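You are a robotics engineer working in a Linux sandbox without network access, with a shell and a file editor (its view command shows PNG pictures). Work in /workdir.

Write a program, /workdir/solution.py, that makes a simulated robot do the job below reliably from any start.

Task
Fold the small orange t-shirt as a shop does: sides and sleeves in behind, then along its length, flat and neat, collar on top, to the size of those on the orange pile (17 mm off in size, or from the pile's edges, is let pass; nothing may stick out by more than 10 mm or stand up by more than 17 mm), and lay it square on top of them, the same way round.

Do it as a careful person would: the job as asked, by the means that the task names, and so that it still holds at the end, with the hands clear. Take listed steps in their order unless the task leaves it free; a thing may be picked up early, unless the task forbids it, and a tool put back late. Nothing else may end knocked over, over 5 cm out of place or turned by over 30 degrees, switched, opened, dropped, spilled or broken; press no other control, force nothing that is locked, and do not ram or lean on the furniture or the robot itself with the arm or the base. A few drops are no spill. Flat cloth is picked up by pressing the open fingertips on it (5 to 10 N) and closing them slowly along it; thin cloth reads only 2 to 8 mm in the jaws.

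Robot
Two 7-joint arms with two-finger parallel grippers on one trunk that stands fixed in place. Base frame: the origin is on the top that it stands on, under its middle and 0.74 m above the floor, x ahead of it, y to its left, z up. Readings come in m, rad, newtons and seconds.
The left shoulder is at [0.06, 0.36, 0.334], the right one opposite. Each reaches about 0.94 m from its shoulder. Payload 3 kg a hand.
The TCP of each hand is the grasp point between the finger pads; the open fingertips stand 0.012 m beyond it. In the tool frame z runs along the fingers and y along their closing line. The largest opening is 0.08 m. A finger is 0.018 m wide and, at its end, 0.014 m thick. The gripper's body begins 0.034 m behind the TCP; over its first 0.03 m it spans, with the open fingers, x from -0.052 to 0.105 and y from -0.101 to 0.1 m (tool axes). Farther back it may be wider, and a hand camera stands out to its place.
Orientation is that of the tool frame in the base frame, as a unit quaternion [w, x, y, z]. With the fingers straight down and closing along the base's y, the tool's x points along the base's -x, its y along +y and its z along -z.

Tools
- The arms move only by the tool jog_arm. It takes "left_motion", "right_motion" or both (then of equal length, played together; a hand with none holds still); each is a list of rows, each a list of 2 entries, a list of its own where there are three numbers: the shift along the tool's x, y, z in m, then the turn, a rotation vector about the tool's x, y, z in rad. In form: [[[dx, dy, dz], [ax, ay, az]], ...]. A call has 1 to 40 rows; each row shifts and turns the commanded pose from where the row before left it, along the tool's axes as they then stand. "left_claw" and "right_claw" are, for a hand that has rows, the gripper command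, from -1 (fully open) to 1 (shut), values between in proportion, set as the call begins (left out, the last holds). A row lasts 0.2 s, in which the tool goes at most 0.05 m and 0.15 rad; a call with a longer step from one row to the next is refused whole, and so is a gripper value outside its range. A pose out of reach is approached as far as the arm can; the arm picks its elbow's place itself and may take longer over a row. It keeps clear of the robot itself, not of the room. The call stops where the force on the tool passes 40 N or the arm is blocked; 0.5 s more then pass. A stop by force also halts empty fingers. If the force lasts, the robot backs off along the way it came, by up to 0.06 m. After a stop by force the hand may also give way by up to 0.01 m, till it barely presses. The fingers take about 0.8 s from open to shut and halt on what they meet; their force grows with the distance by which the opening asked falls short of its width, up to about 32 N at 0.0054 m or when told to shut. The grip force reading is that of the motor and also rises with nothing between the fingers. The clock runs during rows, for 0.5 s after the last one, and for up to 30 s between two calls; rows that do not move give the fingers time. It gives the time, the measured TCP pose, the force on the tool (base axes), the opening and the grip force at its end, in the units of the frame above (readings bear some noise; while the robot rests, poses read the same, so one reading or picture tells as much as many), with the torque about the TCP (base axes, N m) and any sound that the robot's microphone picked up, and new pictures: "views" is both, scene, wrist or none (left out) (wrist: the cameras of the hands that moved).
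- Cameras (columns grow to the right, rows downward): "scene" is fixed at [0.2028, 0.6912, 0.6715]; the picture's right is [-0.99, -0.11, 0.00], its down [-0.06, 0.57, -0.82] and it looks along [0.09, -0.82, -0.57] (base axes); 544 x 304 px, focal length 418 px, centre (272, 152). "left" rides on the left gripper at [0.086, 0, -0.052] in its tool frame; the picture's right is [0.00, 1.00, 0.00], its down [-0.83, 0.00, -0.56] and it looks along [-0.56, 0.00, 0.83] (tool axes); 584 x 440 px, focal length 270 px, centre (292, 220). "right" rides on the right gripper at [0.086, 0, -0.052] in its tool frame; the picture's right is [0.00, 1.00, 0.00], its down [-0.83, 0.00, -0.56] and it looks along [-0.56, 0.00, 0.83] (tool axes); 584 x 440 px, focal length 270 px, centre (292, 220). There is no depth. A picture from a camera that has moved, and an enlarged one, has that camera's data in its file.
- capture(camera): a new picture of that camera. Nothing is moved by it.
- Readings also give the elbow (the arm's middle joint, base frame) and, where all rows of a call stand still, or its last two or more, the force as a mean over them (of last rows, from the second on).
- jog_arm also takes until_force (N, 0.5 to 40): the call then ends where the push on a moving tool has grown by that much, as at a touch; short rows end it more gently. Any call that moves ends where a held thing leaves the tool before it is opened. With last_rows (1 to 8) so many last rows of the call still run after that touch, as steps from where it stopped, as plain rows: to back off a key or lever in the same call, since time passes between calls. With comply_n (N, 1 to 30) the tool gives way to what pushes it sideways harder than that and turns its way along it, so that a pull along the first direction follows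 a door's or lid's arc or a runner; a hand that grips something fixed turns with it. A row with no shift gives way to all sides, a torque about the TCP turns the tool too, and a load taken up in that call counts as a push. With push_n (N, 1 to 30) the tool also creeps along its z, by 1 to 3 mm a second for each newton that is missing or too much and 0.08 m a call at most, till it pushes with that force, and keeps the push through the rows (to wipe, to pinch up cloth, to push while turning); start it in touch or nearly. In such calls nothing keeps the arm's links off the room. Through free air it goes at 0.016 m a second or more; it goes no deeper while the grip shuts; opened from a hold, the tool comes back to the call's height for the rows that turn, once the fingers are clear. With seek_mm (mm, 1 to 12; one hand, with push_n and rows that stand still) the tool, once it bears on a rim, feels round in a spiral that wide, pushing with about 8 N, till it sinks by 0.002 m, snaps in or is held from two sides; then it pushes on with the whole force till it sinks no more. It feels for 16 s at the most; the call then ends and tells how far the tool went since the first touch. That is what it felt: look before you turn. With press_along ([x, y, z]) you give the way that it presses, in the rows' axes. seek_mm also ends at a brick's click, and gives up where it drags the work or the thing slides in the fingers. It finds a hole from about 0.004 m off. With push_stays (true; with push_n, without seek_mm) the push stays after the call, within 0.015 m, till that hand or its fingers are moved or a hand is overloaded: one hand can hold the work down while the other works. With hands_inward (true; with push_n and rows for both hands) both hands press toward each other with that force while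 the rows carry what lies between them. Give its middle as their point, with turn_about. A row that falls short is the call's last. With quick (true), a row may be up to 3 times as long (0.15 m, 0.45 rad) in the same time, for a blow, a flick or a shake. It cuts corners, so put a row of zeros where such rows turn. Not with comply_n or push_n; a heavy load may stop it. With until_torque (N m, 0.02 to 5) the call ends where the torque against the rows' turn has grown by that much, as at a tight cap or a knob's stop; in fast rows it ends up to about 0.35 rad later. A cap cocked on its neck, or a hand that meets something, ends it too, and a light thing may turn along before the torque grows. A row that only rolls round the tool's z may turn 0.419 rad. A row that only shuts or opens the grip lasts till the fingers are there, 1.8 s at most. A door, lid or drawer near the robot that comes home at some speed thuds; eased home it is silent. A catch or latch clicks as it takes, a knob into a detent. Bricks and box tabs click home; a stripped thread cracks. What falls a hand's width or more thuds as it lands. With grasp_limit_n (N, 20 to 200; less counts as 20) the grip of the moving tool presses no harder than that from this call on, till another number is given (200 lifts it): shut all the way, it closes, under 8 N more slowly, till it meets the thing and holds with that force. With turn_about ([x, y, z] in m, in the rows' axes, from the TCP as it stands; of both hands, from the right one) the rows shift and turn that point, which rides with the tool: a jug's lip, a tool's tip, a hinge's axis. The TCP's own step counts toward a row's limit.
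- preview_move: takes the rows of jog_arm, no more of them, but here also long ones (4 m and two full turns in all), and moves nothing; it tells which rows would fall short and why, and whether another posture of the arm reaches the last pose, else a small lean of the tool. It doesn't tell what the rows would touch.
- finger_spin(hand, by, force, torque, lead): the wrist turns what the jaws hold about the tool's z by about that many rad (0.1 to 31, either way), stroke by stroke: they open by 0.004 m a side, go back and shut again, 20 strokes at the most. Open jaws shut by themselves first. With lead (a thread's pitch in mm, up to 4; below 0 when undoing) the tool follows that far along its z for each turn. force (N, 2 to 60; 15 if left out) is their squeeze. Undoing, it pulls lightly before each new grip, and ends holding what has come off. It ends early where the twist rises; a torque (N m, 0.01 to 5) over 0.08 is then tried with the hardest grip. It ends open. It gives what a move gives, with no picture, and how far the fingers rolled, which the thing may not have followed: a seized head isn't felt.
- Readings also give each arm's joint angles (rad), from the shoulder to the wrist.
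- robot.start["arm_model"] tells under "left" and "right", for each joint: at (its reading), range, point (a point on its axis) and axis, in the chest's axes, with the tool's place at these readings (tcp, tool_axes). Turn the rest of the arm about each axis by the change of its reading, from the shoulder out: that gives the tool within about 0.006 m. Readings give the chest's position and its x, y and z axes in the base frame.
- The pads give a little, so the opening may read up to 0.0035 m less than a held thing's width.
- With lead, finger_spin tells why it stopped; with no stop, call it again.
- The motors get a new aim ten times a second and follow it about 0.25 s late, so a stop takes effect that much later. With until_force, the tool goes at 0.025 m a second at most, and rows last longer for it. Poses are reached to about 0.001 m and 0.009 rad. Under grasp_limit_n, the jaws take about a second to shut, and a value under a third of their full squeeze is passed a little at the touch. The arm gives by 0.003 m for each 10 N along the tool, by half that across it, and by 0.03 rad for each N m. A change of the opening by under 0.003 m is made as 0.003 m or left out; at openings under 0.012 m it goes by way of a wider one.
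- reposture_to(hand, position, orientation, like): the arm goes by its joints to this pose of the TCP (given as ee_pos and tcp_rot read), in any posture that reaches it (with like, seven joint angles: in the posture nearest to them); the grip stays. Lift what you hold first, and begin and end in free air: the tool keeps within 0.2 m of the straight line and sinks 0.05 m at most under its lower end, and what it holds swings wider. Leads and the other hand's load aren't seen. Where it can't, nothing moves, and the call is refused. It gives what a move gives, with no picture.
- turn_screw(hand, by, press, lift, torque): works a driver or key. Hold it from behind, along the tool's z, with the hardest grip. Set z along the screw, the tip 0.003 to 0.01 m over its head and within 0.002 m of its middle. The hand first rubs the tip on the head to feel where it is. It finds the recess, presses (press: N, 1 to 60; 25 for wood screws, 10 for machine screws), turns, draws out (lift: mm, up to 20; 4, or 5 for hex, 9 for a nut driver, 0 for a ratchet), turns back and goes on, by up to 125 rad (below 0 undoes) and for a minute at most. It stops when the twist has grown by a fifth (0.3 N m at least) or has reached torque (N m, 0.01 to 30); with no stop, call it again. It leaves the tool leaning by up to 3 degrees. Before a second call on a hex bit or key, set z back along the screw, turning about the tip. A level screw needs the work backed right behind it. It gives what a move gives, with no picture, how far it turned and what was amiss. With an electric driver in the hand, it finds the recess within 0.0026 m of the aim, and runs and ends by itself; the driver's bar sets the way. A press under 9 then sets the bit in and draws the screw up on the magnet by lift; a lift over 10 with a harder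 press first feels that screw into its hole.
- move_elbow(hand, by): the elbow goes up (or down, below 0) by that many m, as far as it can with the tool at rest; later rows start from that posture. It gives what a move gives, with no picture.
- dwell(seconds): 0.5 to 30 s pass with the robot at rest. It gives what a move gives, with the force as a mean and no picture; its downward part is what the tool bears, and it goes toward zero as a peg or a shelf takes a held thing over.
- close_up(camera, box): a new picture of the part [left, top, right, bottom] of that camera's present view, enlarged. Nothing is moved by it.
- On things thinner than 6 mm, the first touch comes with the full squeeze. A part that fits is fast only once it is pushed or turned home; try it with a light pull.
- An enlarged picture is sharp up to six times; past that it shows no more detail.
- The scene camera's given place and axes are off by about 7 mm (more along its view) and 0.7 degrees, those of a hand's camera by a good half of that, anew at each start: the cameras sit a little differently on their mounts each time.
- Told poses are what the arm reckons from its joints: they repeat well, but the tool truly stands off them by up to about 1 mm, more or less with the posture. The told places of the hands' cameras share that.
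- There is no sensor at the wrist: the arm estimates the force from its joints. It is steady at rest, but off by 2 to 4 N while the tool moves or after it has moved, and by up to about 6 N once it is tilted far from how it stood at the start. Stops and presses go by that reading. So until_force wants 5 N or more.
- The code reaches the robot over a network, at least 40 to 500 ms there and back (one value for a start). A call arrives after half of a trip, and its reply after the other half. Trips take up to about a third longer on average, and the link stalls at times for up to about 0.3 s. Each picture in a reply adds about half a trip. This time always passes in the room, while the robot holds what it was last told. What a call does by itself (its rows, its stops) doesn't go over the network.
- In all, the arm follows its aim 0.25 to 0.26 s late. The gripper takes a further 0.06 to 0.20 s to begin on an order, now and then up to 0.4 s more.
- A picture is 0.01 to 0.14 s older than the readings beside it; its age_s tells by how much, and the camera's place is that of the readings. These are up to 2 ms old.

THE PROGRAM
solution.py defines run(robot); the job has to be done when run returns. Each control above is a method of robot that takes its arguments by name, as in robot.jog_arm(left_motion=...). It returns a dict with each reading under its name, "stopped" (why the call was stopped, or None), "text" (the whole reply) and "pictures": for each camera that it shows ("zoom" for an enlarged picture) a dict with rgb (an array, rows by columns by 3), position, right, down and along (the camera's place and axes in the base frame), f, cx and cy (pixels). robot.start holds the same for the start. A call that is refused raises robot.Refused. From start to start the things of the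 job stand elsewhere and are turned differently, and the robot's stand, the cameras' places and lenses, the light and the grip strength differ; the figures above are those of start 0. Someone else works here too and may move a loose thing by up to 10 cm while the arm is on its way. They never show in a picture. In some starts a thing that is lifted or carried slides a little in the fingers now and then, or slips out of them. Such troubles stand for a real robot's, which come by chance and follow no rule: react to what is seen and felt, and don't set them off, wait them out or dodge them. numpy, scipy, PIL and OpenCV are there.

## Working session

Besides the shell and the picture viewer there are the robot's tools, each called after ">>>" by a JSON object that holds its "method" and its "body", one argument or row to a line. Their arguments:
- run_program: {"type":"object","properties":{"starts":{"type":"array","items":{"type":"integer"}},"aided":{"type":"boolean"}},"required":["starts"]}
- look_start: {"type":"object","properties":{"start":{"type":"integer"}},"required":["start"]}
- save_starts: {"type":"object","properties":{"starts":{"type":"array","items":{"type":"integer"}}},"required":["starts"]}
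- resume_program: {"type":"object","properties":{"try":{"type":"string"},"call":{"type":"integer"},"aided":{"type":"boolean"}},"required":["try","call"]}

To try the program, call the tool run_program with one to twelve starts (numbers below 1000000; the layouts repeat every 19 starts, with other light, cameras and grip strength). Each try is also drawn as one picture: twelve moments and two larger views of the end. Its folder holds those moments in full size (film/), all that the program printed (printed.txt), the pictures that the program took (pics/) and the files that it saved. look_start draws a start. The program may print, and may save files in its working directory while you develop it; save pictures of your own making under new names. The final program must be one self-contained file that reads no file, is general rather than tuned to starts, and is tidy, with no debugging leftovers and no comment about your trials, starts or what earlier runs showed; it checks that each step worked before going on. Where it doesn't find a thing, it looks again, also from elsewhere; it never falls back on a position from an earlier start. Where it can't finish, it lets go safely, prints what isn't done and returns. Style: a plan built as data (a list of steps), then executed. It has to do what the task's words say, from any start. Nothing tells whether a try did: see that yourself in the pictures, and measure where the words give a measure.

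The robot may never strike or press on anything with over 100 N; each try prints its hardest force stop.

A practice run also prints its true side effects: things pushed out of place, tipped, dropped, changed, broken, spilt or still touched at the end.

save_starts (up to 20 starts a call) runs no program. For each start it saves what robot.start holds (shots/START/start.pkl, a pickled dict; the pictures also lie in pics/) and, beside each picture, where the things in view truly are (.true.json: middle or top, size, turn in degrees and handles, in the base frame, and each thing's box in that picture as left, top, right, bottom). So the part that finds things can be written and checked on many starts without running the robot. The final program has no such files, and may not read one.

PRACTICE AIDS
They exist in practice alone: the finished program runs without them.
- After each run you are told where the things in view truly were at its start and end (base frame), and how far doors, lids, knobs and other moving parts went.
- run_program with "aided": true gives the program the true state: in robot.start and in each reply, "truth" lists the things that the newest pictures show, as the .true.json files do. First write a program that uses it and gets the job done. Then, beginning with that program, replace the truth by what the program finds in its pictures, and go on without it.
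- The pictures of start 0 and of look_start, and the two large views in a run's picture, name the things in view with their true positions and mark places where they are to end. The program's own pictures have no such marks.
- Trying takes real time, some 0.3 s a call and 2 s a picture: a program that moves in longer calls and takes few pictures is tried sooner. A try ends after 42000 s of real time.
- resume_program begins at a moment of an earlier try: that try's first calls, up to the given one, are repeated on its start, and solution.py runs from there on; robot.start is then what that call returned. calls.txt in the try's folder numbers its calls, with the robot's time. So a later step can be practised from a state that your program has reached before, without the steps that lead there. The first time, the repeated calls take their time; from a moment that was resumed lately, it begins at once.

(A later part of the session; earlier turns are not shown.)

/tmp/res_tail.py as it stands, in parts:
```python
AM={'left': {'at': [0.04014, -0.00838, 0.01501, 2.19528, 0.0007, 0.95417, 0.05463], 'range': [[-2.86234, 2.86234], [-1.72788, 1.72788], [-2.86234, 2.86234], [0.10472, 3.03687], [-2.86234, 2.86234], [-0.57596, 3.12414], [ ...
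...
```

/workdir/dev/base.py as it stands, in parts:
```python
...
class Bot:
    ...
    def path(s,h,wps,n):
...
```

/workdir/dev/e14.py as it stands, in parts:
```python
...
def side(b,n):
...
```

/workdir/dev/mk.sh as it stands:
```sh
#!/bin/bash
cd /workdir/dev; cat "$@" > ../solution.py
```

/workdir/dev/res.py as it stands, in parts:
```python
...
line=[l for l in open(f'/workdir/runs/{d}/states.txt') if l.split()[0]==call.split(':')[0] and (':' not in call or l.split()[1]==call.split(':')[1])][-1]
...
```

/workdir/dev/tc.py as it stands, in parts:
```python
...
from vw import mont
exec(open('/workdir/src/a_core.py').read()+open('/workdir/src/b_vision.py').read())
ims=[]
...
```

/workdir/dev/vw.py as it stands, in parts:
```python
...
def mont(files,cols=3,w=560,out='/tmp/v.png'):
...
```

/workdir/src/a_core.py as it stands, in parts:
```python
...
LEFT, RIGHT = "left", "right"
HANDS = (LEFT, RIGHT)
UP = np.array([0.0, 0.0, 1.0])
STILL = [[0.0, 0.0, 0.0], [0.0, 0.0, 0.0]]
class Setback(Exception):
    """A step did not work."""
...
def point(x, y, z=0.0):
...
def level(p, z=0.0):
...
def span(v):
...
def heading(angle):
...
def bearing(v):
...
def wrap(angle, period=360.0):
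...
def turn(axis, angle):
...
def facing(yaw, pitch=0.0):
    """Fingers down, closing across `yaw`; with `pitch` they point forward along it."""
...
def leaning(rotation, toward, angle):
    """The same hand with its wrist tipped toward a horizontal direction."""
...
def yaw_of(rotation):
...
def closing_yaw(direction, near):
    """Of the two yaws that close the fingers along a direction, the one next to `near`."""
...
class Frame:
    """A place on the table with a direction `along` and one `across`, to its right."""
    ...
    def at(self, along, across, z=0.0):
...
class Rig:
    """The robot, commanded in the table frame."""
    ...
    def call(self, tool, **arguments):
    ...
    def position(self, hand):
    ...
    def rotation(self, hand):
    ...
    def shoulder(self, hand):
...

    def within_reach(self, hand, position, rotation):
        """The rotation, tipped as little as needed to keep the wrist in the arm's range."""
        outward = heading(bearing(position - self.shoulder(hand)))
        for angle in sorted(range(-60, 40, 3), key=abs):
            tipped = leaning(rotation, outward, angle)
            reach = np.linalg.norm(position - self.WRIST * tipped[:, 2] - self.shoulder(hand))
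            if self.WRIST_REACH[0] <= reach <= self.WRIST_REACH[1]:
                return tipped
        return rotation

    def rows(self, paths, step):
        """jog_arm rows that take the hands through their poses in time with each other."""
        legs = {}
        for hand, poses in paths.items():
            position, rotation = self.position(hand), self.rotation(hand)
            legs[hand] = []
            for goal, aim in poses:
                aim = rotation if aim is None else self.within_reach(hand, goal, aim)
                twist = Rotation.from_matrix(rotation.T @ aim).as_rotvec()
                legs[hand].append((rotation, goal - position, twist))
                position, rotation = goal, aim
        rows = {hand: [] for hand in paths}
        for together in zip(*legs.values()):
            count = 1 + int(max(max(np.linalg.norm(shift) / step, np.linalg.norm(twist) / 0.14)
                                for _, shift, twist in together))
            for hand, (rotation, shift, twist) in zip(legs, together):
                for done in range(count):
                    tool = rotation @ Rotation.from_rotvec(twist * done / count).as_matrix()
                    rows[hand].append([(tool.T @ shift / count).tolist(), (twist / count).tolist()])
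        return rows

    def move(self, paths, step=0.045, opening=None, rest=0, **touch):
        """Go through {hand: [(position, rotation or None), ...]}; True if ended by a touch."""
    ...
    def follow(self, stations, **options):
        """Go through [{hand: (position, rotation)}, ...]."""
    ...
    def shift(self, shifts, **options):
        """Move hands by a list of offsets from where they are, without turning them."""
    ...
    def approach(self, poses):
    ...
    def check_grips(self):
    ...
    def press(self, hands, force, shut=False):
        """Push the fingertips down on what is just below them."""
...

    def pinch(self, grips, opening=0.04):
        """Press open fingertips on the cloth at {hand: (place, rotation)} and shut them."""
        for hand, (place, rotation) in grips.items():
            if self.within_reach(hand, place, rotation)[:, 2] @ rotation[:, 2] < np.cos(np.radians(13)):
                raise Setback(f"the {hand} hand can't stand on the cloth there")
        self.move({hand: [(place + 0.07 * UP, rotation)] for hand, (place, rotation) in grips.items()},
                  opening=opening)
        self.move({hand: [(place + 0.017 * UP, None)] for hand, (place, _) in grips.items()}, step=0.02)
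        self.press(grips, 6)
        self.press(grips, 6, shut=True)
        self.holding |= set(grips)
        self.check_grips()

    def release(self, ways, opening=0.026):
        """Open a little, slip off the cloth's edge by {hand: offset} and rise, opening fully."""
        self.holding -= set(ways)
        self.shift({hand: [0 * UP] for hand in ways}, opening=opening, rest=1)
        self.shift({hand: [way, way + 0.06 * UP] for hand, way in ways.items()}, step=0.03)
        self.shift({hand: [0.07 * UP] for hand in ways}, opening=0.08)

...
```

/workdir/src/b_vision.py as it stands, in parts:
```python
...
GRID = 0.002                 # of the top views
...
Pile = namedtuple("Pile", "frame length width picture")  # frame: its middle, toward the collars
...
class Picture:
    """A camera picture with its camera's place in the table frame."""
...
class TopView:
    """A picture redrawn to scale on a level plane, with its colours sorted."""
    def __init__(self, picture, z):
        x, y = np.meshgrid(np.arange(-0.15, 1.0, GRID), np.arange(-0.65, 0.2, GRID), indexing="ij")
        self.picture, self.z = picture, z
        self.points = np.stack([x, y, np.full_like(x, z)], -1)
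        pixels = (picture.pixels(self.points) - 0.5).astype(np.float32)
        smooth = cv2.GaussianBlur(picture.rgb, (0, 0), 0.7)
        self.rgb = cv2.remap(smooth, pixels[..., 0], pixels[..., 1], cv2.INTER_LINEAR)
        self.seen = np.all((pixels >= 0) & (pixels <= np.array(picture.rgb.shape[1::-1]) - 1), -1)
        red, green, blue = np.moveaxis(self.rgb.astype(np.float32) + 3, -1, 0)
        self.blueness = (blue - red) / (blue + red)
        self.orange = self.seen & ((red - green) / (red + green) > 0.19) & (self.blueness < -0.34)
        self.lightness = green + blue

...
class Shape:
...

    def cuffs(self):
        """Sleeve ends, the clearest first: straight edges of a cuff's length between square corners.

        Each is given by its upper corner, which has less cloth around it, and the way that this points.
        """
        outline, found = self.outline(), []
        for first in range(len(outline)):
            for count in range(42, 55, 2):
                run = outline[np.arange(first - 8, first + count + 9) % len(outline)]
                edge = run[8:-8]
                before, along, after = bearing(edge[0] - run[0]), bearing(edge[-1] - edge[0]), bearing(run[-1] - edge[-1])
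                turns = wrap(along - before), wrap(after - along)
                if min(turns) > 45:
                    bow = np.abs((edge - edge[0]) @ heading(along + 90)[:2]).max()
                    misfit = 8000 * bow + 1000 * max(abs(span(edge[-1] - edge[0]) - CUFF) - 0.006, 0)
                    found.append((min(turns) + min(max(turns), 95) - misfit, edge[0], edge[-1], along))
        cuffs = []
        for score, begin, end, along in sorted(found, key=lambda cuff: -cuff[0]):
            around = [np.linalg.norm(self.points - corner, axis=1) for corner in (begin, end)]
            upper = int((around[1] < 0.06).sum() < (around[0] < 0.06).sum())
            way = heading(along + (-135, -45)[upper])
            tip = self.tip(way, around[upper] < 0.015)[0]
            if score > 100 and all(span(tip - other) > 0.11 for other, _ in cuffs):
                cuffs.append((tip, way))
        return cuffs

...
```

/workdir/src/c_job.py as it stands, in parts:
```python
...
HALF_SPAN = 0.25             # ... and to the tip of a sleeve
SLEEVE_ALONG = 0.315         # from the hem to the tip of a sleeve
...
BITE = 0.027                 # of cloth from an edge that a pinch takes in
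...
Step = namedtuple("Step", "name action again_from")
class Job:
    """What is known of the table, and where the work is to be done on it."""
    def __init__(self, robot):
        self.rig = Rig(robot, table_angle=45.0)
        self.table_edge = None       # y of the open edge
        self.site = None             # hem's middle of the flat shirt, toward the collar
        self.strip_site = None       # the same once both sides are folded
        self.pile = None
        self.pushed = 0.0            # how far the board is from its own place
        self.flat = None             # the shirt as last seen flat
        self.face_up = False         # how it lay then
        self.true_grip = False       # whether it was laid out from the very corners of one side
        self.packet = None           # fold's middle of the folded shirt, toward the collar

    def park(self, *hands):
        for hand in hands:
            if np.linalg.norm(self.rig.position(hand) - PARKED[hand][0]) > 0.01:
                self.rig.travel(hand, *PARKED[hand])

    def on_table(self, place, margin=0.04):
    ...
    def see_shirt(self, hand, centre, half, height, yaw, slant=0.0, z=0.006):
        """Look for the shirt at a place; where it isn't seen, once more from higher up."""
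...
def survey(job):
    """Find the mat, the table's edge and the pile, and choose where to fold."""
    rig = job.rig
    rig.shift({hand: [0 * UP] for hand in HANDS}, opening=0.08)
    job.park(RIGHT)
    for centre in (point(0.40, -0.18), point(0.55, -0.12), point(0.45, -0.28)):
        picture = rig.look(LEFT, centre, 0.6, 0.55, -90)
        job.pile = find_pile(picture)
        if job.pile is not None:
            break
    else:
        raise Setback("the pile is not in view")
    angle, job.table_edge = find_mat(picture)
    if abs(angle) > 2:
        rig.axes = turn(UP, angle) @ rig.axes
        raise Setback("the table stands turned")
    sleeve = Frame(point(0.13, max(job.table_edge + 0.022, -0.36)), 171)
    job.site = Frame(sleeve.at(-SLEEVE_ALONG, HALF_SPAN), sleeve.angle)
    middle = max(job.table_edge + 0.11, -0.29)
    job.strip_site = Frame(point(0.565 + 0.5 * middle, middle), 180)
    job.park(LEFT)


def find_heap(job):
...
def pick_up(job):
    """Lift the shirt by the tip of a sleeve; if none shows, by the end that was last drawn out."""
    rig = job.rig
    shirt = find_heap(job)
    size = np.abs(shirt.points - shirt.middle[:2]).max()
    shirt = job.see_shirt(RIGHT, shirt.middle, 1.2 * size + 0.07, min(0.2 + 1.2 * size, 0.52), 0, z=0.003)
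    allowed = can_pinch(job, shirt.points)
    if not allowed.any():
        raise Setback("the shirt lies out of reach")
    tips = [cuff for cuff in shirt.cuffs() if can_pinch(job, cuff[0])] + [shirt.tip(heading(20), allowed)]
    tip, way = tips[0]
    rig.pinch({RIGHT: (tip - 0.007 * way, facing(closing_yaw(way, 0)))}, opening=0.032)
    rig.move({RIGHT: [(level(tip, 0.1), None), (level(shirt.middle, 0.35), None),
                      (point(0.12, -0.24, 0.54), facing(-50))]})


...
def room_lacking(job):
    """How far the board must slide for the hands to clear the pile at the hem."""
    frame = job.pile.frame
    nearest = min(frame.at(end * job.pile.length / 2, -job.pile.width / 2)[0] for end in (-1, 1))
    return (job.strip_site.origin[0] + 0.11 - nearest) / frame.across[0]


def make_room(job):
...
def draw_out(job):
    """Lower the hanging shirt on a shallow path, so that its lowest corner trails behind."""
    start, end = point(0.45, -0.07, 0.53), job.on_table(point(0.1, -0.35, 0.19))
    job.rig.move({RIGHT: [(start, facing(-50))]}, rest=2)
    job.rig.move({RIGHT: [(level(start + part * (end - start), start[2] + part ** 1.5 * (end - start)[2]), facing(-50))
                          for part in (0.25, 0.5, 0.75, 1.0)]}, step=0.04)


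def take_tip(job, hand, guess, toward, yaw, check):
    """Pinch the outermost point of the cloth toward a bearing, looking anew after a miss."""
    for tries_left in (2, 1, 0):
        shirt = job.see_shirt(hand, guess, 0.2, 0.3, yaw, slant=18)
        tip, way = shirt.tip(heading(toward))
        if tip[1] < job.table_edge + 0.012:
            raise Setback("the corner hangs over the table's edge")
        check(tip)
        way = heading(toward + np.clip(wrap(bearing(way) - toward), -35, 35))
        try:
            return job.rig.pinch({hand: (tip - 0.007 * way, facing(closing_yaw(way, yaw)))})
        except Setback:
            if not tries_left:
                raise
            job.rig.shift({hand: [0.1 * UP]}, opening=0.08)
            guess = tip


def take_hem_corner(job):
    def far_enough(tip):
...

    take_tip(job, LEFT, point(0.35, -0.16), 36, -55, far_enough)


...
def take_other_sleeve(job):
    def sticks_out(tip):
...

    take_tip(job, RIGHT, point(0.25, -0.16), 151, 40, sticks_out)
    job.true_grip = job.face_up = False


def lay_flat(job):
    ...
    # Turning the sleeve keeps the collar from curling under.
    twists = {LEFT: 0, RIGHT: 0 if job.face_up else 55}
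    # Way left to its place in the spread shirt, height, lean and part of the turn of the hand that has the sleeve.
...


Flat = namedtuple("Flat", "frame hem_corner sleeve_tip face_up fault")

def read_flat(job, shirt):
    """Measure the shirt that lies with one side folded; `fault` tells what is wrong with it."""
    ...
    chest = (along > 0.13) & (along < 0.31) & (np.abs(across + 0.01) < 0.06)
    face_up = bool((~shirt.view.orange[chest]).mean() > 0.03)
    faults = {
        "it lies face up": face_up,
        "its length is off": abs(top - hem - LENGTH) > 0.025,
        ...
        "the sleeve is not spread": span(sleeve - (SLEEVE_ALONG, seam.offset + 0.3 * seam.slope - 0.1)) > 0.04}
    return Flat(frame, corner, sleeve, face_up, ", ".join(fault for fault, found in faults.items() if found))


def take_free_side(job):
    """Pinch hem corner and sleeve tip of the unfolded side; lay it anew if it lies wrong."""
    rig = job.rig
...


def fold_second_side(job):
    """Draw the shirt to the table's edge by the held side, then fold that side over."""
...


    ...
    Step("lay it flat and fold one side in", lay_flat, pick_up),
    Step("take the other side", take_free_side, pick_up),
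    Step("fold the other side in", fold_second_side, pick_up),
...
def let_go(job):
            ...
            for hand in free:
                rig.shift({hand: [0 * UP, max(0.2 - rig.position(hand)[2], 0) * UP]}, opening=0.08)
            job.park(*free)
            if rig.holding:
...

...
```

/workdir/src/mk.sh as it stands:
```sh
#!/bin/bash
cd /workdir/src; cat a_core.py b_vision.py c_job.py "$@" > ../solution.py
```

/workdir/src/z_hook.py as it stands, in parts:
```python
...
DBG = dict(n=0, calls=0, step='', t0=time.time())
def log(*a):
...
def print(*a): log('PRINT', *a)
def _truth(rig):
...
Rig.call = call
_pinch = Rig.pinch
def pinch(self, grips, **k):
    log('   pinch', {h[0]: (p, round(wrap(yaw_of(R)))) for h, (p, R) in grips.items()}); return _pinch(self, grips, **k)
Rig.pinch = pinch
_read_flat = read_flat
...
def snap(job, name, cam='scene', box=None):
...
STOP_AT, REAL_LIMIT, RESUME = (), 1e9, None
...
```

View /tmp/v.png

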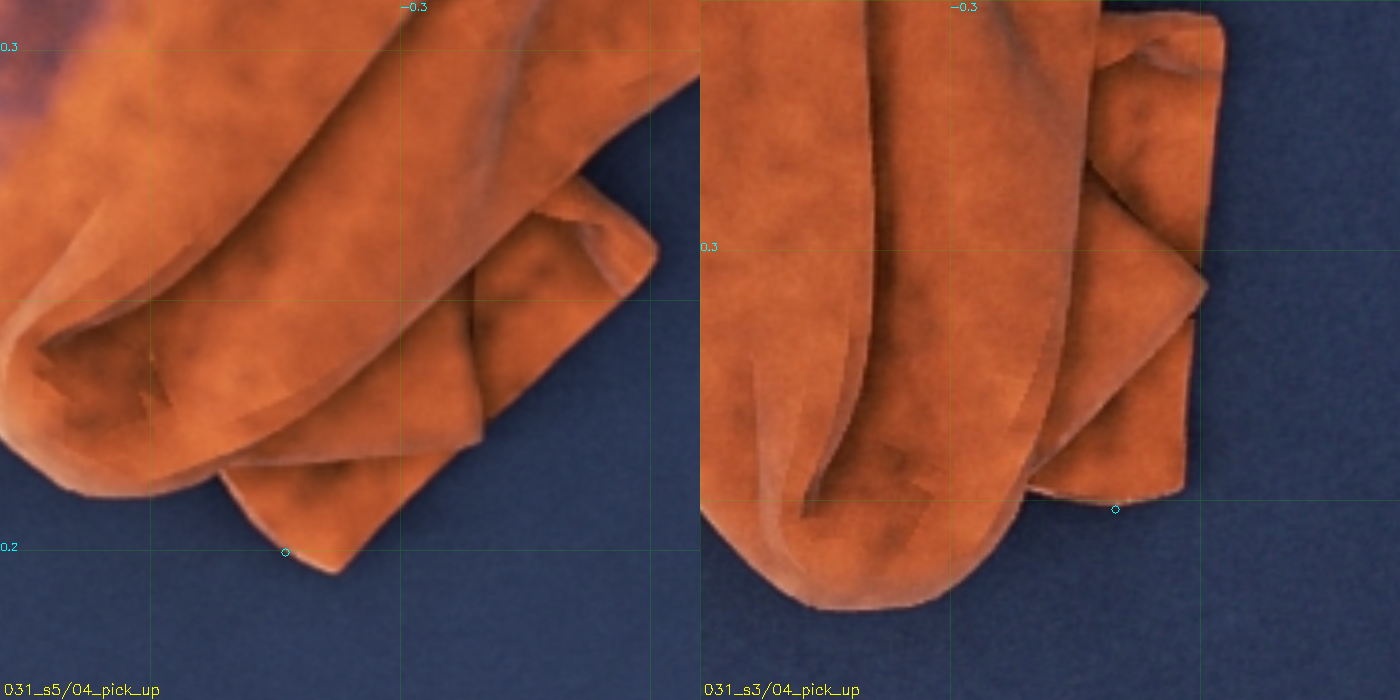

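```bash
cd /workdir; python3 - <<'E'
s=open('src/a_core.py').read()
s=s.replace('''    def release(self, ways''','''    def shake(self, hands, stroke, times):
        """Jerk the hands to and fro, so that folds which cling together fall open."""
        parts = [0.5] + [-1, 1] * times + [-0.5, 0, 0, 0]
        self.call("jog_arm", quick=True, **{
            hand + "_motion": [[(part * self.rotation(hand).T @ stroke).tolist(), STILL[1]] for part in parts]
            for hand in hands})
        self.check_grips()

    def release(self, ways''')
open('src/a_core.py','w').write(s)
s=open('src/c_job.py').read()
s=s.replace('''                rig.shift({hand: [0 * UP, max(0.2 - rig.position(hand)[2], 0) * UP]}, opening=0.08)
''','''                rig.shift({hand: [0 * UP]}, opening=max(rig.now[hand + "_grip_width"], 0.02))
                rig.shift({hand: [max(0.2 - rig.position(hand)[2], 0) * UP]})
                rig.shift({hand: [0 * UP]}, opening=0.08)
''')
open('src/c_job.py','w').write(s)
E
cat > src/t_shake.py <<'E'

def depth(job, name):
    rig = job.rig; snap(job, name, 'scene', [130, 0, 450, 220])
    t = [x for x in _truth(rig) if x['name'].startswith('small')]
    if t: log('   DEPTH', name, (1000 * (rig.position(RIGHT)[2] - np.array(t[0]['own_corners'] + [t[0]['neck']])[:, 2])).astype(int), 'open', t[0]['lies_open'], 'grip', rig.now['right_grip_width'])
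def run(robot):
    job = Job(robot); rig = job.rig
    x = [t for t in _truth(rig) if t['name'].startswith('small')][0]['centre'][0]
    k = int(np.argmin(np.abs(np.array(XS) - x))); log('variant', k)
    survey(job)
    pv = [(10, 0, 0.007), (10, 8, 0.004), (6, 12, 0.007)]
    for n in range(6):
        force, roll, inset = pv[(k + n) % 3]; DBG['step'] = 'pick'
        shirt = find_heap(job) if n == 0 else shirt
        shirt = job.see_shirt(RIGHT, shirt.middle, 0.21, 0.35, 0, z=0.003)
        tip, way = shirt.cuffs()[0]; R = leaning(facing(closing_yaw(way, 0)), way, roll); p = tip - inset * way
        rig.move({RIGHT: [(p + 0.07 * UP, R)]}, opening=0.032); rig.move({RIGHT: [(p + 0.022 * UP, None)]}, step=0.02)
        rig.press([RIGHT], force); z0 = rig.position(RIGHT)[2]; rig.press([RIGHT], force, shut=True)
        log('   PINCH', (force, roll, inset), 'z %.4f %.4f' % (z0, rig.position(RIGHT)[2]), rig.now['right_grip_width'])
        if rig.now['right_grip_width'] > 0.0006: break
        rig.shift({RIGHT: [0.1 * UP]}); rig.shift({RIGHT: [0.02 * UP]}, opening=0.08)
    rig.holding.add(RIGHT)
    rig.move({RIGHT: [(level(tip, 0.1), None), (level(shirt.middle, 0.35), None), (point(0.27, -0.2, 0.6), facing(-50))]}, rest=3)
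    depth(job, 'hang')
    sv = [('vert', 0.1 * UP), ('hor', 0.1 * heading(0)), ('diag', 0.1 * UP + 0.1 * heading(0)), ('vertbig', 0.145 * UP), ('horsmall', 0.06 * heading(0)), ('horbig', 0.145 * heading(0))]
    for n in range(3):
        name, stroke = sv[(k + n) % 6]
        rig.shake([RIGHT], stroke, 4); depth(job, name)
    draw_out(job); DBG['step'] = 'trail'
    job.see_shirt(LEFT, point(0.35, -0.16), 0.2, 0.3, -55, slant=18)
    log('END real %.0f' % (time.time() - DBG['t0']))
E
python3 - <<'E'
import sys; sys.path.insert(0,'/workdir/dev'); from tab import TAB
import numpy as np
c,s=np.cos(np.pi/4),np.sin(np.pi/4)
for k,v in TAB.items(): print(k,v[0],np.round([c*v[0][0]+s*v[0][1],-s*v[0][0]+c*v[0][1]],3),np.round([c*v[1][0]+s*v[1][1],-s*v[1][0]+c*v[1][1]],3))
E
```

```text
Traceback (most recent call last):
  File "<stdin>", line 4, in <module>
AttributeError: 'list' object has no attribute 'items'
```

```bash
cd /workdir; python3 - <<'E'
import sys; sys.path.insert(0,'/workdir/dev'); from tab import TAB
import numpy as np
c,s=np.cos(np.pi/4),np.sin(np.pi/4)
for k,v in enumerate(TAB): print(k,v[0],np.round([c*v[0][0]+s*v[0][1],-s*v[0][0]+c*v[0][1]],3),np.round([c*v[1][0]+s*v[1][1],-s*v[1][0]+c*v[1][1]],3),v[2])
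E
```

```text
0 [0.178, 0.033] [ 0.149 -0.103] [ 0.526 -0.098] 55.0
1 [0.265, 0.038] [ 0.214 -0.161] [ 0.564 -0.177] 50.0
2 [0.333, 0.108] [ 0.312 -0.159] [ 0.728 -0.211] 22.0
3 [0.41, 0.063] [ 0.334 -0.245] [ 0.573 -0.255] 36.0
4 [0.325, 0.08] [ 0.286 -0.173] [ 0.602 -0.169] 68.0
5 [0.418, 0.038] [ 0.322 -0.269] [ 0.725 -0.301] 64.0
6 [0.281, 0.017] [ 0.211 -0.187] [ 0.583 -0.205] 57.0
7 [0.294, 0.146] [ 0.311 -0.105] [ 0.663 -0.087] 26.0
8 [0.315, 0.054] [ 0.261 -0.185] [ 0.506 -0.186] 54.0
9 [0.322, 0.066] [ 0.274 -0.181] [ 0.629 -0.195] 73.0
10 [0.467, 0.026] [ 0.349 -0.312] [ 0.59  -0.238] 36.0
11 [0.405, 0.122] [ 0.373 -0.2  ] [ 0.715 -0.172] 59.0
12 [0.2, 0.043] [ 0.172 -0.111] [ 0.559 -0.122] 54.0
13 [0.351, 0.061] [ 0.291 -0.205] [ 0.517 -0.282] 43.0
14 [0.248, 0.156] [ 0.286 -0.065] [ 0.56  -0.151] 59.0
15 [0.289, 0.151] [ 0.311 -0.098] [ 0.689 -0.094] 65.0
16 [0.389, 0.03] [ 0.296 -0.254] [ 0.621 -0.281] 44.0
17 [0.276, 0.008] [ 0.201 -0.19 ] [ 0.611 -0.262] 27.0
18 [0.213, -0.051] [ 0.115 -0.187] [ 0.429 -0.158] 56.0
```

```bash
cd /workdir; echo "XS = [0.333, 0.418, 0.325, 0.315, 0.351, 0.389]" > /tmp/xs.py; src/mk.sh z_hook.py t_shake.py /tmp/xs.py
```

```text
(no output)
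```

>>> {"method": "run_program", "body": {
  "starts": [2,5,4,8,13,16],
  "aided": true
}}

```text
start 2: the program ran to its end; ended at 91 s after 41 calls; force stops 0; side effects: kt tee is still touched; picture: runs/032_start2/film.png
truly, at the start (base frame, m): small orange t-shirt middle [0.333, 0.108, 0.022], its own corners (two of the hem, then the upper outer ends) [[0.388, 0.105, 0.003], [0.326, 0.104, 0.002], [0.332, 0.178, 0.001], [0.319, -0.015, 0.001]], the middle of its top edge [0.276, 0.097, 0.002], 22% lying open; folded orange t-shirt middle [0.67, 0.362, 0.037], turned 23.0 degrees; folded orange t-shirt middle [0.661, 0.365, 0.016], turned 20.0 degrees; shirt board middle [0.664, 0.365, 0.003], turned 22.0 degrees
truly, at the end (base frame, m): small orange t-shirt middle [0.291, -0.129, 0.049], its own corners (two of the hem, then the upper outer ends) [[0.3, -0.163, 0.01], [0.312, -0.098, 0.009], [0.307, 0.039, 0.002], [0.348, -0.168, 0.001]], the middle of its top edge [0.265, -0.111, 0.002], 20% lying open; folded orange t-shirt middle [0.67, 0.362, 0.037], turned 23.0 degrees

start 5: the program ran to its end; ended at 60 s after 25 calls; force stops 0; side effects: kt tee is still touched; picture: runs/032_start5/film.png
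truly, at the start (base frame, m): small orange t-shirt middle [0.418, 0.038, 0.022], its own corners (two of the hem, then the upper outer ends) [[0.462, 0.005, 0.003], [0.411, 0.039, 0.002], [0.456, 0.097, 0.001], [0.337, -0.055, 0.002]], the middle of its top edge [0.365, 0.062, 0.002], 22% lying open; folded orange t-shirt middle [0.731, 0.302, 0.037], turned 65.0 degrees; folded orange t-shirt middle [0.719, 0.302, 0.016], turned 63.0 degrees; shirt board middle [0.725, 0.3, 0.003], turned 64.0 degrees
truly, at the end (base frame, m): small orange t-shirt middle [0.329, 0.011, 0.035], its own corners (two of the hem, then the upper outer ends) [[0.321, 0.042, 0.008], [0.312, 0.208, 0.002], [0.416, 0.141, 0.007], [0.329, -0.177, 0.176]], the middle of its top edge [0.383, -0.025, 0.005], 34% lying open

start 4: the program ran to its end; ended at 57 s after 25 calls; force stops 0; side effects: kt tee is still touched; picture: runs/032_start4/film.png
truly, at the start (base frame, m): small orange t-shirt middle [0.325, 0.08, 0.022], its own corners (two of the hem, then the upper outer ends) [[0.373, 0.051, 0.003], [0.318, 0.08, 0.002], [0.358, 0.142, 0.001], [0.254, -0.021, 0.002]], the middle of its top edge [0.27, 0.098, 0.002], 22% lying open; folded orange t-shirt middle [0.551, 0.309, 0.037], turned 69.0 degrees; folded orange t-shirt middle [0.541, 0.309, 0.016], turned 67.0 degrees; shirt board middle [0.545, 0.306, 0.003], turned 68.0 degrees
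truly, at the end (base frame, m): small orange t-shirt middle [0.338, 0.025, 0.035], its own corners (two of the hem, then the upper outer ends) [[0.304, 0.033, 0.007], [0.406, 0.181, 0.001], [0.322, 0.158, 0.001], [0.312, -0.177, 0.175]], the middle of its top edge [0.282, -0.054, 0.002], 38% lying open; folded orange t-shirt middle [0.551, 0.309, 0.037], turned 69.0 degrees; folded orange t-shirt middle [0.541, 0.309, 0.016], turned 67.0 degrees; shirt board middle [0.545, 0.306, 0.003], turned 68.0 degrees

start 8: the program ran to its end; ended at 46 s after 25 calls; force stops 0; side effects: kt tee is still touched; picture: runs/032_start8/film.png
truly, at the start (base frame, m): small orange t-shirt middle [0.315, 0.054, 0.022], its own corners (two of the hem, then the upper outer ends) [[0.368, 0.036, 0.003], [0.308, 0.053, 0.002], [0.334, 0.122, 0.001], [0.269, -0.06, 0.002]], the middle of its top edge [0.258, 0.06, 0.002], 22% lying open; folded orange t-shirt middle [0.496, 0.227, 0.037], turned 55.0 degrees; folded orange t-shirt middle [0.48, 0.226, 0.016], turned 53.0 degrees; shirt board middle [0.489, 0.226, 0.003], turned 54.0 degrees
truly, at the end (base frame, m): small orange t-shirt middle [0.354, 0.045, 0.036], its own corners (two of the hem, then the upper outer ends) [[0.398, 0.106, 0.014], [0.374, 0.171, 0.008], [0.31, 0.228, 0.005], [0.313, -0.178, 0.17]], the middle of its top edge [0.308, -0.013, 0.002], 35% lying open; folded orange t-shirt middle [0.496, 0.227, 0.037], turned 55.0 degrees; folded orange t-shirt middle [0.48, 0.226, 0.016], turned 53.0 degrees; shirt board middle [0.489, 0.226, 0.003], turned 54.0 degrees

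start 13: the program ran to its end; ended at 46 s after 25 calls; force stops 0; side effects: kt tee is still touched; picture: runs/032_start13/film.png
truly, at the start (base frame, m): small orange t-shirt middle [0.351, 0.061, 0.022], its own corners (two of the hem, then the upper outer ends) [[0.399, 0.032, 0.003], [0.344, 0.061, 0.002], [0.384, 0.123, 0.001], [0.28, -0.04, 0.002]], the middle of its top edge [0.296, 0.079, 0.002], 22% lying open; folded orange t-shirt middle [0.572, 0.166, 0.037], turned 45.0 degrees; folded orange t-shirt middle [0.563, 0.171, 0.016], turned 42.0 degrees; shirt board middle [0.565, 0.166, 0.003], turned 43.0 degrees
truly, at the end (base frame, m): small orange t-shirt middle [0.323, 0.04, 0.037], its own corners (two of the hem, then the upper outer ends) [[0.303, 0.047, 0.005], [0.389, 0.213, 0.002], [0.296, 0.17, 0.001], [0.305, -0.174, 0.174]], the middle of its top edge [0.311, -0.066, 0.001], 33% lying open; folded orange t-shirt middle [0.572, 0.166, 0.037], turned 45.0 degrees; folded orange t-shirt middle [0.563, 0.171, 0.016], turned 42.0 degrees; shirt board middle [0.565, 0.166, 0.003], turned 43.0 degrees

start 16: the program ran to its end; ended at 48 s after 25 calls; force stops 0; side effects: kt tee is still touched; picture: runs/032_start16/film.png
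truly, at the start (base frame, m): small orange t-shirt middle [0.389, 0.03, 0.022], its own corners (two of the hem, then the upper outer ends) [[0.445, 0.028, 0.003], [0.383, 0.026, 0.002], [0.387, 0.1, 0.001], [0.378, -0.093, 0.002]], the middle of its top edge [0.332, 0.019, 0.002], 22% lying open; folded orange t-shirt middle [0.645, 0.24, 0.037], turned 45.0 degrees; folded orange t-shirt middle [0.635, 0.245, 0.016], turned 43.0 degrees; shirt board middle [0.638, 0.24, 0.003], turned 44.0 degrees
truly, at the end (base frame, m): small orange t-shirt middle [0.352, 0.017, 0.031], its own corners (two of the hem, then the upper outer ends) [[0.304, 0.052, 0.007], [0.397, 0.151, 0.002], [0.302, 0.177, 0.001], [0.311, -0.175, 0.172]], the middle of its top edge [0.284, -0.052, 0.002], 39% lying open; folded orange t-shirt middle [0.645, 0.24, 0.037], turned 45.0 degrees; folded orange t-shirt middle [0.635, 0.245, 0.016], turned 43.0 degrees; shirt board middle [0.638, 0.24, 0.003], turned 44.0 degrees
```

```bash
cd /workdir; grep -h "variant\|PINCH\|DEPTH\|note\|Error\|END" runs/032_start{2,5,4,8,13,16}/log.txt | cut -c1-200; python3 dev/v2.py 6 300 o 0.3 -0.2 0.22 0.006 runs/032_start{2,5,4,8,13,16}/*trail.pkl;  cp /tmp/v.png /tmp/a.png; python3 dev/v2.py 8 225 $(ls runs/032_start{2,5,4,8,13,16}/*.pkl | grep -v "pick\|trail\|_.pkl"); python3 -c "
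import cv2,numpy as np
a,b=cv2.imread('/tmp/a.png'),cv2.imread('/tmp/v.png'); w=min(a.shape[1],b.shape[1]); cv2.imwrite('/tmp/v.png',np.vstack([a[:,:w],b[:,:w]]))"
```

```text
variant 0
   PINCH (10, 0, 0.007) z 0.0202 0.0188 0.0
   PINCH (10, 8, 0.004) z 0.0172 0.0160 0.0
   PINCH (6, 12, 0.007) z 0.0195 0.0202 0.0028
   DEPTH hang [177 259 340 234 275] open 0.13 grip 0.0025
   DEPTH vert [180 261 344 239 283] open 0.12 grip 0.0025
   DEPTH hor [182 261 345 242 286] open 0.13 grip 0.0025
   DEPTH diag [182 260 348 242 282] open 0.12 grip 0.0025
END real 830
variant 1
   PINCH (10, 8, 0.004) z 0.0172 0.0170 0.0022
   DEPTH hang [366 519 486  14 259] open 0.14 grip 0.0022
   DEPTH hor [367 527 496  14 265] open 0.14 grip 0.0022
   DEPTH diag [370 520 485  13 262] open 0.12 grip 0.0022
   DEPTH vertbig [367 528 496  14 267] open 0.13 grip 0.0022
END real 696
variant 2
   PINCH (6, 12, 0.007) z 0.0192 0.0174 0.0021
   DEPTH hang [365 521 488  15 259] open 0.14 grip 0.0021
   DEPTH diag [359 518 492  15 262] open 0.15 grip 0.0021
   DEPTH vertbig [366 525 494  15 260] open 0.12 grip 0.0021
   DEPTH horsmall [366 525 494  15 258] open 0.12 grip 0.0021
END real 652
variant 3
   PINCH (10, 0, 0.007) z 0.0189 0.0184 0.0014
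   DEPTH hang [374 530 501  19 272] open 0.14 grip 0.0014
   DEPTH vertbig [377 534 505  19 274] open 0.13 grip 0.0014
   DEPTH horsmall [377 534 506  18 272] open 0.12 grip 0.0014
   DEPTH horbig [379 529 504  18 267] open 0.12 grip 0.0014
END real 611
variant 4
   PINCH (10, 8, 0.004) z 0.0178 0.0166 0.0021
   DEPTH hang [371 528 495  14 267] open 0.13 grip 0.0018
   DEPTH horsmall [372 532 501  14 268] open 0.12 grip 0.0018
   DEPTH horbig [370 525 495  14 262] open 0.13 grip 0.0018
   DEPTH vert [373 535 504  14 270] open 0.13 grip 0.0018
END real 609
variant 5
   PINCH (6, 12, 0.007) z 0.0214 0.0184 0.0018
   DEPTH hang [370 523 491  17 263] open 0.15 grip 0.0018
   DEPTH horbig [371 529 501  17 264] open 0.13 grip 0.0018
   DEPTH vert [371 529 499  16 264] open 0.14 grip 0.0018
   DEPTH hor [371 530 499  16 262] open 0.13 grip 0.0018
END real 612
```

View /tmp/v.png

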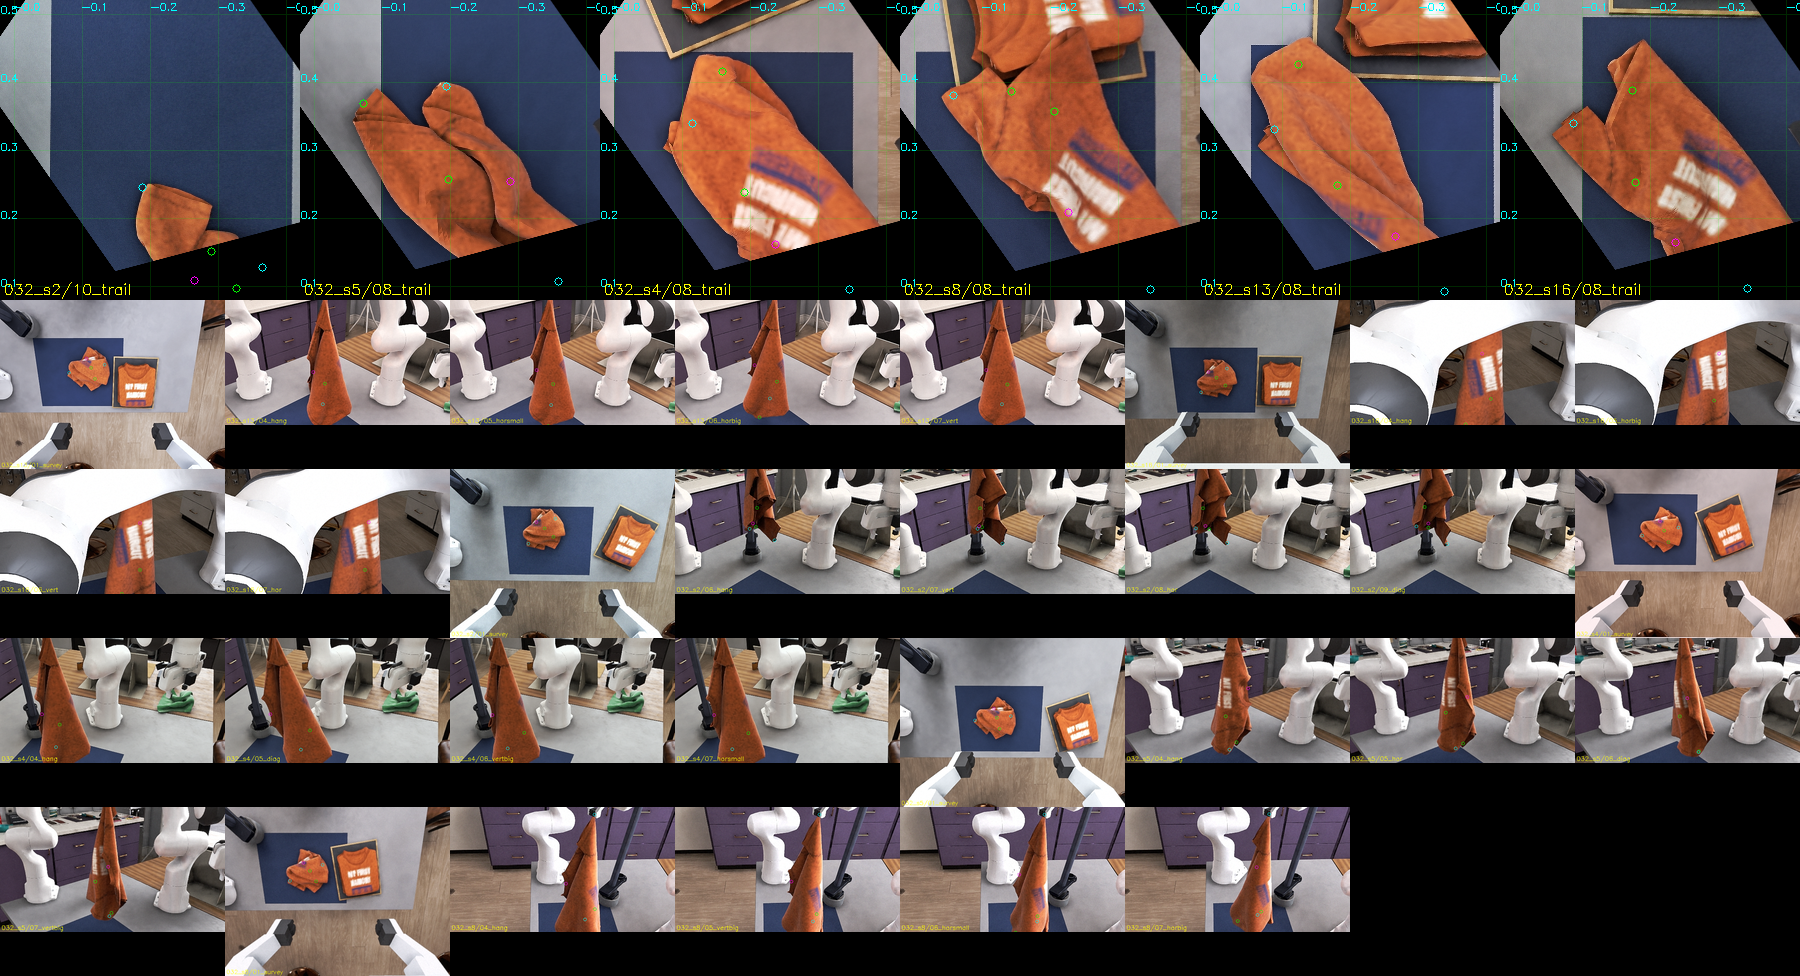

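```bash
cd /workdir; python3 - <<'E'
s=open('src/a_core.py').read()
a=s.index('    def shake(self'); b=s.index('    def release(self')
s=s[:a]+s[b:]
a=s.index('    def pinch(self'); b=s.index('    def release(self')
s=s[:a]+'''    def stand_on(self, grips, opening):
        """Press open fingertips on the cloth at {hand: (place, rotation)}, both equally low."""
        above = {}
        for hand, (place, rotation) in grips.items():
            rotation = self.within_reach(hand, place, rotation, axis=rotation[:, 1])
            if not self.reaches(hand, place, rotation):
                raise Setback(f"the {hand} hand can't get to the cloth")
            above[hand] = [(place + 0.07 * UP, rotation)]
        self.move(above, opening=opening)
        self.move({hand: [(place + 0.019 * UP, None)] for hand, (place, _) in grips.items()}, step=0.02)
        self.press(grips, 6)

    def grip(self, hands, force=6):
        self.press(hands, force, shut=True)
        self.holding |= set(hands)
        self.check_grips()

    def pinch(self, grips, opening=0.04):
        self.stand_on(grips, opening)
        self.grip(grips)

    def pinch_corner(self, hand, tip, way, yaw):
        """Pinch a corner that points along `way`; on thick cloth, tip the outer finger down."""
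        self.stand_on({hand: (tip - 0.007 * way, facing(closing_yaw(way, yaw)))}, 0.036)
        if self.position(hand)[2] > 0.018:
            place = self.position(hand) + 0.003 * way + 0.002 * UP
            self.move({hand: [(place, leaning(self.rotation(hand), way, 10))]})
            self.press([hand], 8)
        self.grip([hand], 8)

'''+s[b:]
a=s.index('    def within_reach(self'); b=s.index('    def rows(self')
s=s[:a]+'''    def reaches(self, hand, position, rotation):
        reach = np.linalg.norm(position - self.WRIST * rotation[:, 2] - self.shoulder(hand))
        return self.WRIST_REACH[0] <= reach <= self.WRIST_REACH[1]

    def within_reach(self, hand, position, rotation, axis=None):
        """The rotation, tipped as little as needed (about an axis) to keep the wrist in the arm's range."""
        angles = range(-60, 40, 3) if axis is None else range(-36, 37, 3)
        if axis is None:
            axis = heading(bearing(position - self.shoulder(hand)) + 90)
        for angle in sorted(angles, key=abs):
            if self.reaches(hand, position, turn(axis, angle) @ rotation):
                return turn(axis, angle) @ rotation
        return rotation

'''+s[b:]
open('src/a_core.py','w').write(s)

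s=open('src/b_vision.py').read()
s=s.replace('''    def cuffs(self):''','''    def round_from(self, corner, distance):
        """The point of the outline a distance on from a corner, and the way out of the cloth there."""
        outline = self.outline()
        index = np.linalg.norm(outline - corner[:2], axis=1).argmin() + int(round(distance / GRID))
        before, here, after = outline[np.array([index - 9, index, index + 9]) % len(outline)]
        return level(here), heading(bearing(after - before) - 90)

    def cuffs(self):''')
open('src/b_vision.py','w').write(s)

s=open('src/c_job.py').read()
s=s.replace('''    rig.pinch({RIGHT: (tip - 0.007 * way, facing(closing_yaw(way, 0)))}, opening=0.032)''','''    rig.pinch_corner(RIGHT, tip, way, 0)''')
s=s.replace('(point(0.12, -0.24, 0.54), facing(-50))','(point(0.12, -0.24, 0.6), facing(-50))')
s=s.replace('''point(0.45, -0.07, 0.53), job.on_table(point(0.1, -0.35, 0.19))
    job.rig.move({RIGHT: [(start, facing(-50))]}, rest=2)''','''point(0.51, -0.1, 0.56), job.on_table(point(0.1, -0.35, 0.19))
    job.rig.move({RIGHT: [(start + 0.04 * UP, facing(-50)), (start, facing(-50))]}, rest=3)''')
s=s.replace('start[2] + part ** 1.5 * (end','start[2] + part ** 1.4 * (end')
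s=s.replace('job.rig.pinch({hand: (tip - 0.007 * way, facing(closing_yaw(way, yaw)))})','job.rig.pinch_corner(hand, tip, way, yaw)')
s=s.replace('job.rig.shift({hand: [0.1 * UP]}, opening=0.08)\n            guess','job.rig.shift({hand: [0.1 * UP]})\n            job.rig.shift({hand: [0.02 * UP]}, opening=0.08)\n            guess')
s=s.replace('take_tip(job, LEFT, point(0.35, -0.16), 36, -55, far_enough)','take_tip(job, LEFT, point(0.4, -0.17), 31, -59, far_enough)')
s=s.replace('''    sleeve = Frame(point(0.13, max(job.table_edge + 0.022, -0.36)), 171)
    job.site = Frame(sleeve.at(-SLEEVE_ALONG, HALF_SPAN), sleeve.angle)
    middle = max(job.table_edge + 0.11, -0.29)
    job.strip_site = Frame(point(0.565 + 0.5 * middle, middle), 180)
    job.park(LEFT)
''','''    job.choose_sites()
    job.park(LEFT)
''')
s=s.replace('''    def park(self, *hands):''','''    def choose_sites(self):
        """Work as near the open edge as may be, where both arms have room."""
        edge = max(self.table_edge, -0.38)
        sleeve = Frame(point(0.175, edge + 0.022), 171)
        self.site = Frame(sleeve.at(-SLEEVE_ALONG, HALF_SPAN), sleeve.angle)
        self.strip_site = Frame(point(0.49, edge + 0.11), 180)

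    def park(self, *hands):''')
s=s.replace('(job.strip_site.origin[0] + 0.11 - nearest)','(job.site.origin[0] + 0.1 - nearest)')
a=s.index('def take_free_side(job):'); b=s.index('def fold_second_side(')
s=s[:a]+'''def see_flat(job):
    job.park(RIGHT)
    shirt = job.see_shirt(LEFT, job.site.at(0.2, -0.06), 0.3, 0.48, -90)
    job.flat = read_flat(job, shirt)
    hem, sleeve = job.flat.frame.at(*job.flat.hem_corner), job.flat.frame.at(*job.flat.sleeve_tip)
    if not 0.22 < span(sleeve - hem) < 0.39 or min(hem[1], sleeve[1]) < job.table_edge - 0.025:
        raise Setback("the shirt has not opened out")
    return shirt, hem, sleeve


def take_fold_line(job):
    """Pinch hem and shoulder where the fold of the free side is to run."""
    shirt, hem, sleeve = see_flat(job)
    grips = {}
    for hand, corner, distance, yaw in ((LEFT, hem, 0.047, -100), (RIGHT, sleeve, -0.163, 105)):
        edge, way = shirt.round_from(corner, distance)
        yaw += np.clip(wrap(closing_yaw(way, yaw) - yaw), -15, 15)
        grips[hand] = (edge - 0.007 * way, facing(yaw))
    job.rig.approach({hand: (place + 0.12 * UP, rotation) for hand, (place, rotation) in grips.items()})
    job.rig.pinch(grips)


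def lay_folded(job):
    """Hang the shirt over that line, pull it taut and lay it on its other face, the side on top."""
    rig, site = job.rig, job.site
    gap, turns = min(span(rig.position(LEFT) - rig.position(RIGHT)), 0.33), {hand: rig.rotation(hand) for hand in HANDS}

    def abeam(short, z, lean=0):
        hem = site.at(BITE, job.pile.width / 2 - 0.014 - short, z)
        return {LEFT: (hem, turns[LEFT]), RIGHT: (hem + gap * site.along, leaning(turns[RIGHT], -site.across, lean))}

    rig.follow([abeam(0.15, 0.12), abeam(0.15, 0.3), abeam(0.25, 0.41), abeam(0.45, 0.41)], step=0.04)
    if not rig.shift({RIGHT: [(0.39 - gap) * site.along]}, step=0.005, until_force=5):
        raise Setback("the shirt did not come taut")
    gap = span(rig.position(LEFT) - rig.position(RIGHT)) - 0.012
    sweep = [(0.45, 0.39), (0.38, 0.35), (0.26, 0.27, 8), (0.125, 0.16, 18), (0.045, 0.07, 22), (0.0, 0.026, 22)]
    rig.follow([abeam(*station) for station in sweep], step=0.03)
    rig.release({LEFT: -0.012 * site.along, RIGHT: 0.012 * site.along})


def check_flat(job):
    see_flat(job)
    if job.flat.fault:
        print("Laying the shirt anew:", job.flat.fault)
        return take_fold_line
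    return None


def take_free_side(job):
    """Pinch hem corner and sleeve tip of the unfolded side."""
    flat = job.flat
    hem = flat.frame.at(flat.hem_corner[0] + 0.018, flat.hem_corner[1] + 0.007)
    sleeve = flat.frame.at(flat.sleeve_tip[0] - 0.006, flat.sleeve_tip[1] + 0.008)
    grips = {hand: (job.on_table(place, 0.008), facing(flat.frame.angle - 180)) for hand, place in zip(HANDS, (hem, sleeve))}
    job.rig.approach({hand: (place + 0.12 * UP, rotation) for hand, (place, rotation) in grips.items()})
    job.rig.pinch(grips)


'''+s[b:]
s=s.replace('''    Step("take the other side", take_free_side, pick_up),''','''    Step("take it along the line of the first fold", take_fold_line, pick_up),
    Step("lay it face down with that side folded in", lay_folded, pick_up),
    Step("check that it lies flat", check_flat, pick_up),
    Step("take the other side", take_free_side, pick_up),''')
s=s.replace('''        self.face_up = False         # how it lay then
        self.true_grip = False       # whether it was laid out from the very corners of one side
''','').replace('''    job.true_grip = job.face_up = False
''','').replace('RIGHT: 0 if job.face_up else 55}','RIGHT: 55}')
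s=s.replace('"frame hem_corner sleeve_tip face_up fault"','"frame hem_corner sleeve_tip fault"').replace('sleeve, face_up, ", "','sleeve, ", "')
s=s.replace('''    face_up = bool((~shirt.view.orange[chest]).mean() > 0.03)
''','').replace('"it lies face up": face_up,','"it lies face up": (~shirt.view.orange[chest]).mean() > 0.03,')
open('src/c_job.py','w').write(s)

s=open('src/z_hook.py').read()
s=s.replace('''_pinch = Rig.pinch
def pinch(self, grips, **k):
    log('   pinch', {h[0]: (p, round(wrap(yaw_of(R)))) for h, (p, R) in grips.items()}); return _pinch(self, grips, **k)
Rig.pinch = pinch''','''_stand = Rig.stand_on
def stand_on(self, grips, opening):
    _stand(self, grips, opening); log('   pinch', {h[0]: (p, round(wrap(yaw_of(R))), 'z%.4f' % self.position(h)[2]) for h, (p, R) in grips.items()})
Rig.stand_on = stand_on''')
open('src/z_hook.py','w').write(s)
E
cat > src/t_fl.py <<'E'

def run(robot):
    robot.start['arm_model'] = AM
    job = Job(robot); rig = job.rig; DBG['resumed'] = True; DBG['calls'] = RESUME[0]
    st = RESUME[2]; job.table_edge = st['table_edge']; job.pushed = st['pushed']
    job.pile = Pile(Frame(*st['pile'][1][1:]), 0.228, 0.188, None); job.choose_sites()
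    try:
        job.park(RIGHT); make_room(job)
        for n in range(NLAY):
            take_fold_line(job); lay_folded(job)
        DBG['step'] = 'last'; see_flat(job)
    except Exception: log(traceback.format_exc()); snap(job, 'fail')
    log('END real %.0f' % (time.time() - DBG['t0']))
_shift = Rig.shift
def shift(rig, s, **k):
    r = _shift(rig, s, **k)
    if 'until_force' in k:
        class J: pass
        J.rig = rig; snap(J, 'hang', 'scene', [130, 0, 450, 220])
    return r
Rig.shift = shift
NLAY = 3
E
python3 - <<'E'
import sys,pickle,glob,numpy as np,cv2
exec(open('/workdir/src/a_core.py').read()+open('/workdir/src/b_vision.py').read().replace('np.arange(-0.15, 1.0, GRID)','np.arange(-0.15, 1.3, GRID)'))
sys.path.insert(0,'/workdir/dev'); from vw import mont
ims=[]
for f in sorted(glob.glob('/workdir/runs/03[12]_*/01_survey.pkl')):
    d=pickle.load(open(f,'rb')); v=TopView(Picture(d['pic'],d['axes']),0); o=np.ascontiguousarray(v.rgb.transpose(1,0,2)[::-1])
    for x in (0.8,0.9,1.0): cv2.line(o,(int((x+0.15)/GRID),0),(int((x+0.15)/GRID),999),(0,255,0),1)
    cv2.putText(o,f.split('/')[-2],(5,30),0,1,(255,255,0),2); ims.append(o)
mont(ims,4,400)
E
X=t_fl.py python3 dev/res.py 022_start0 62
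```

```text
62 take_free_side
```

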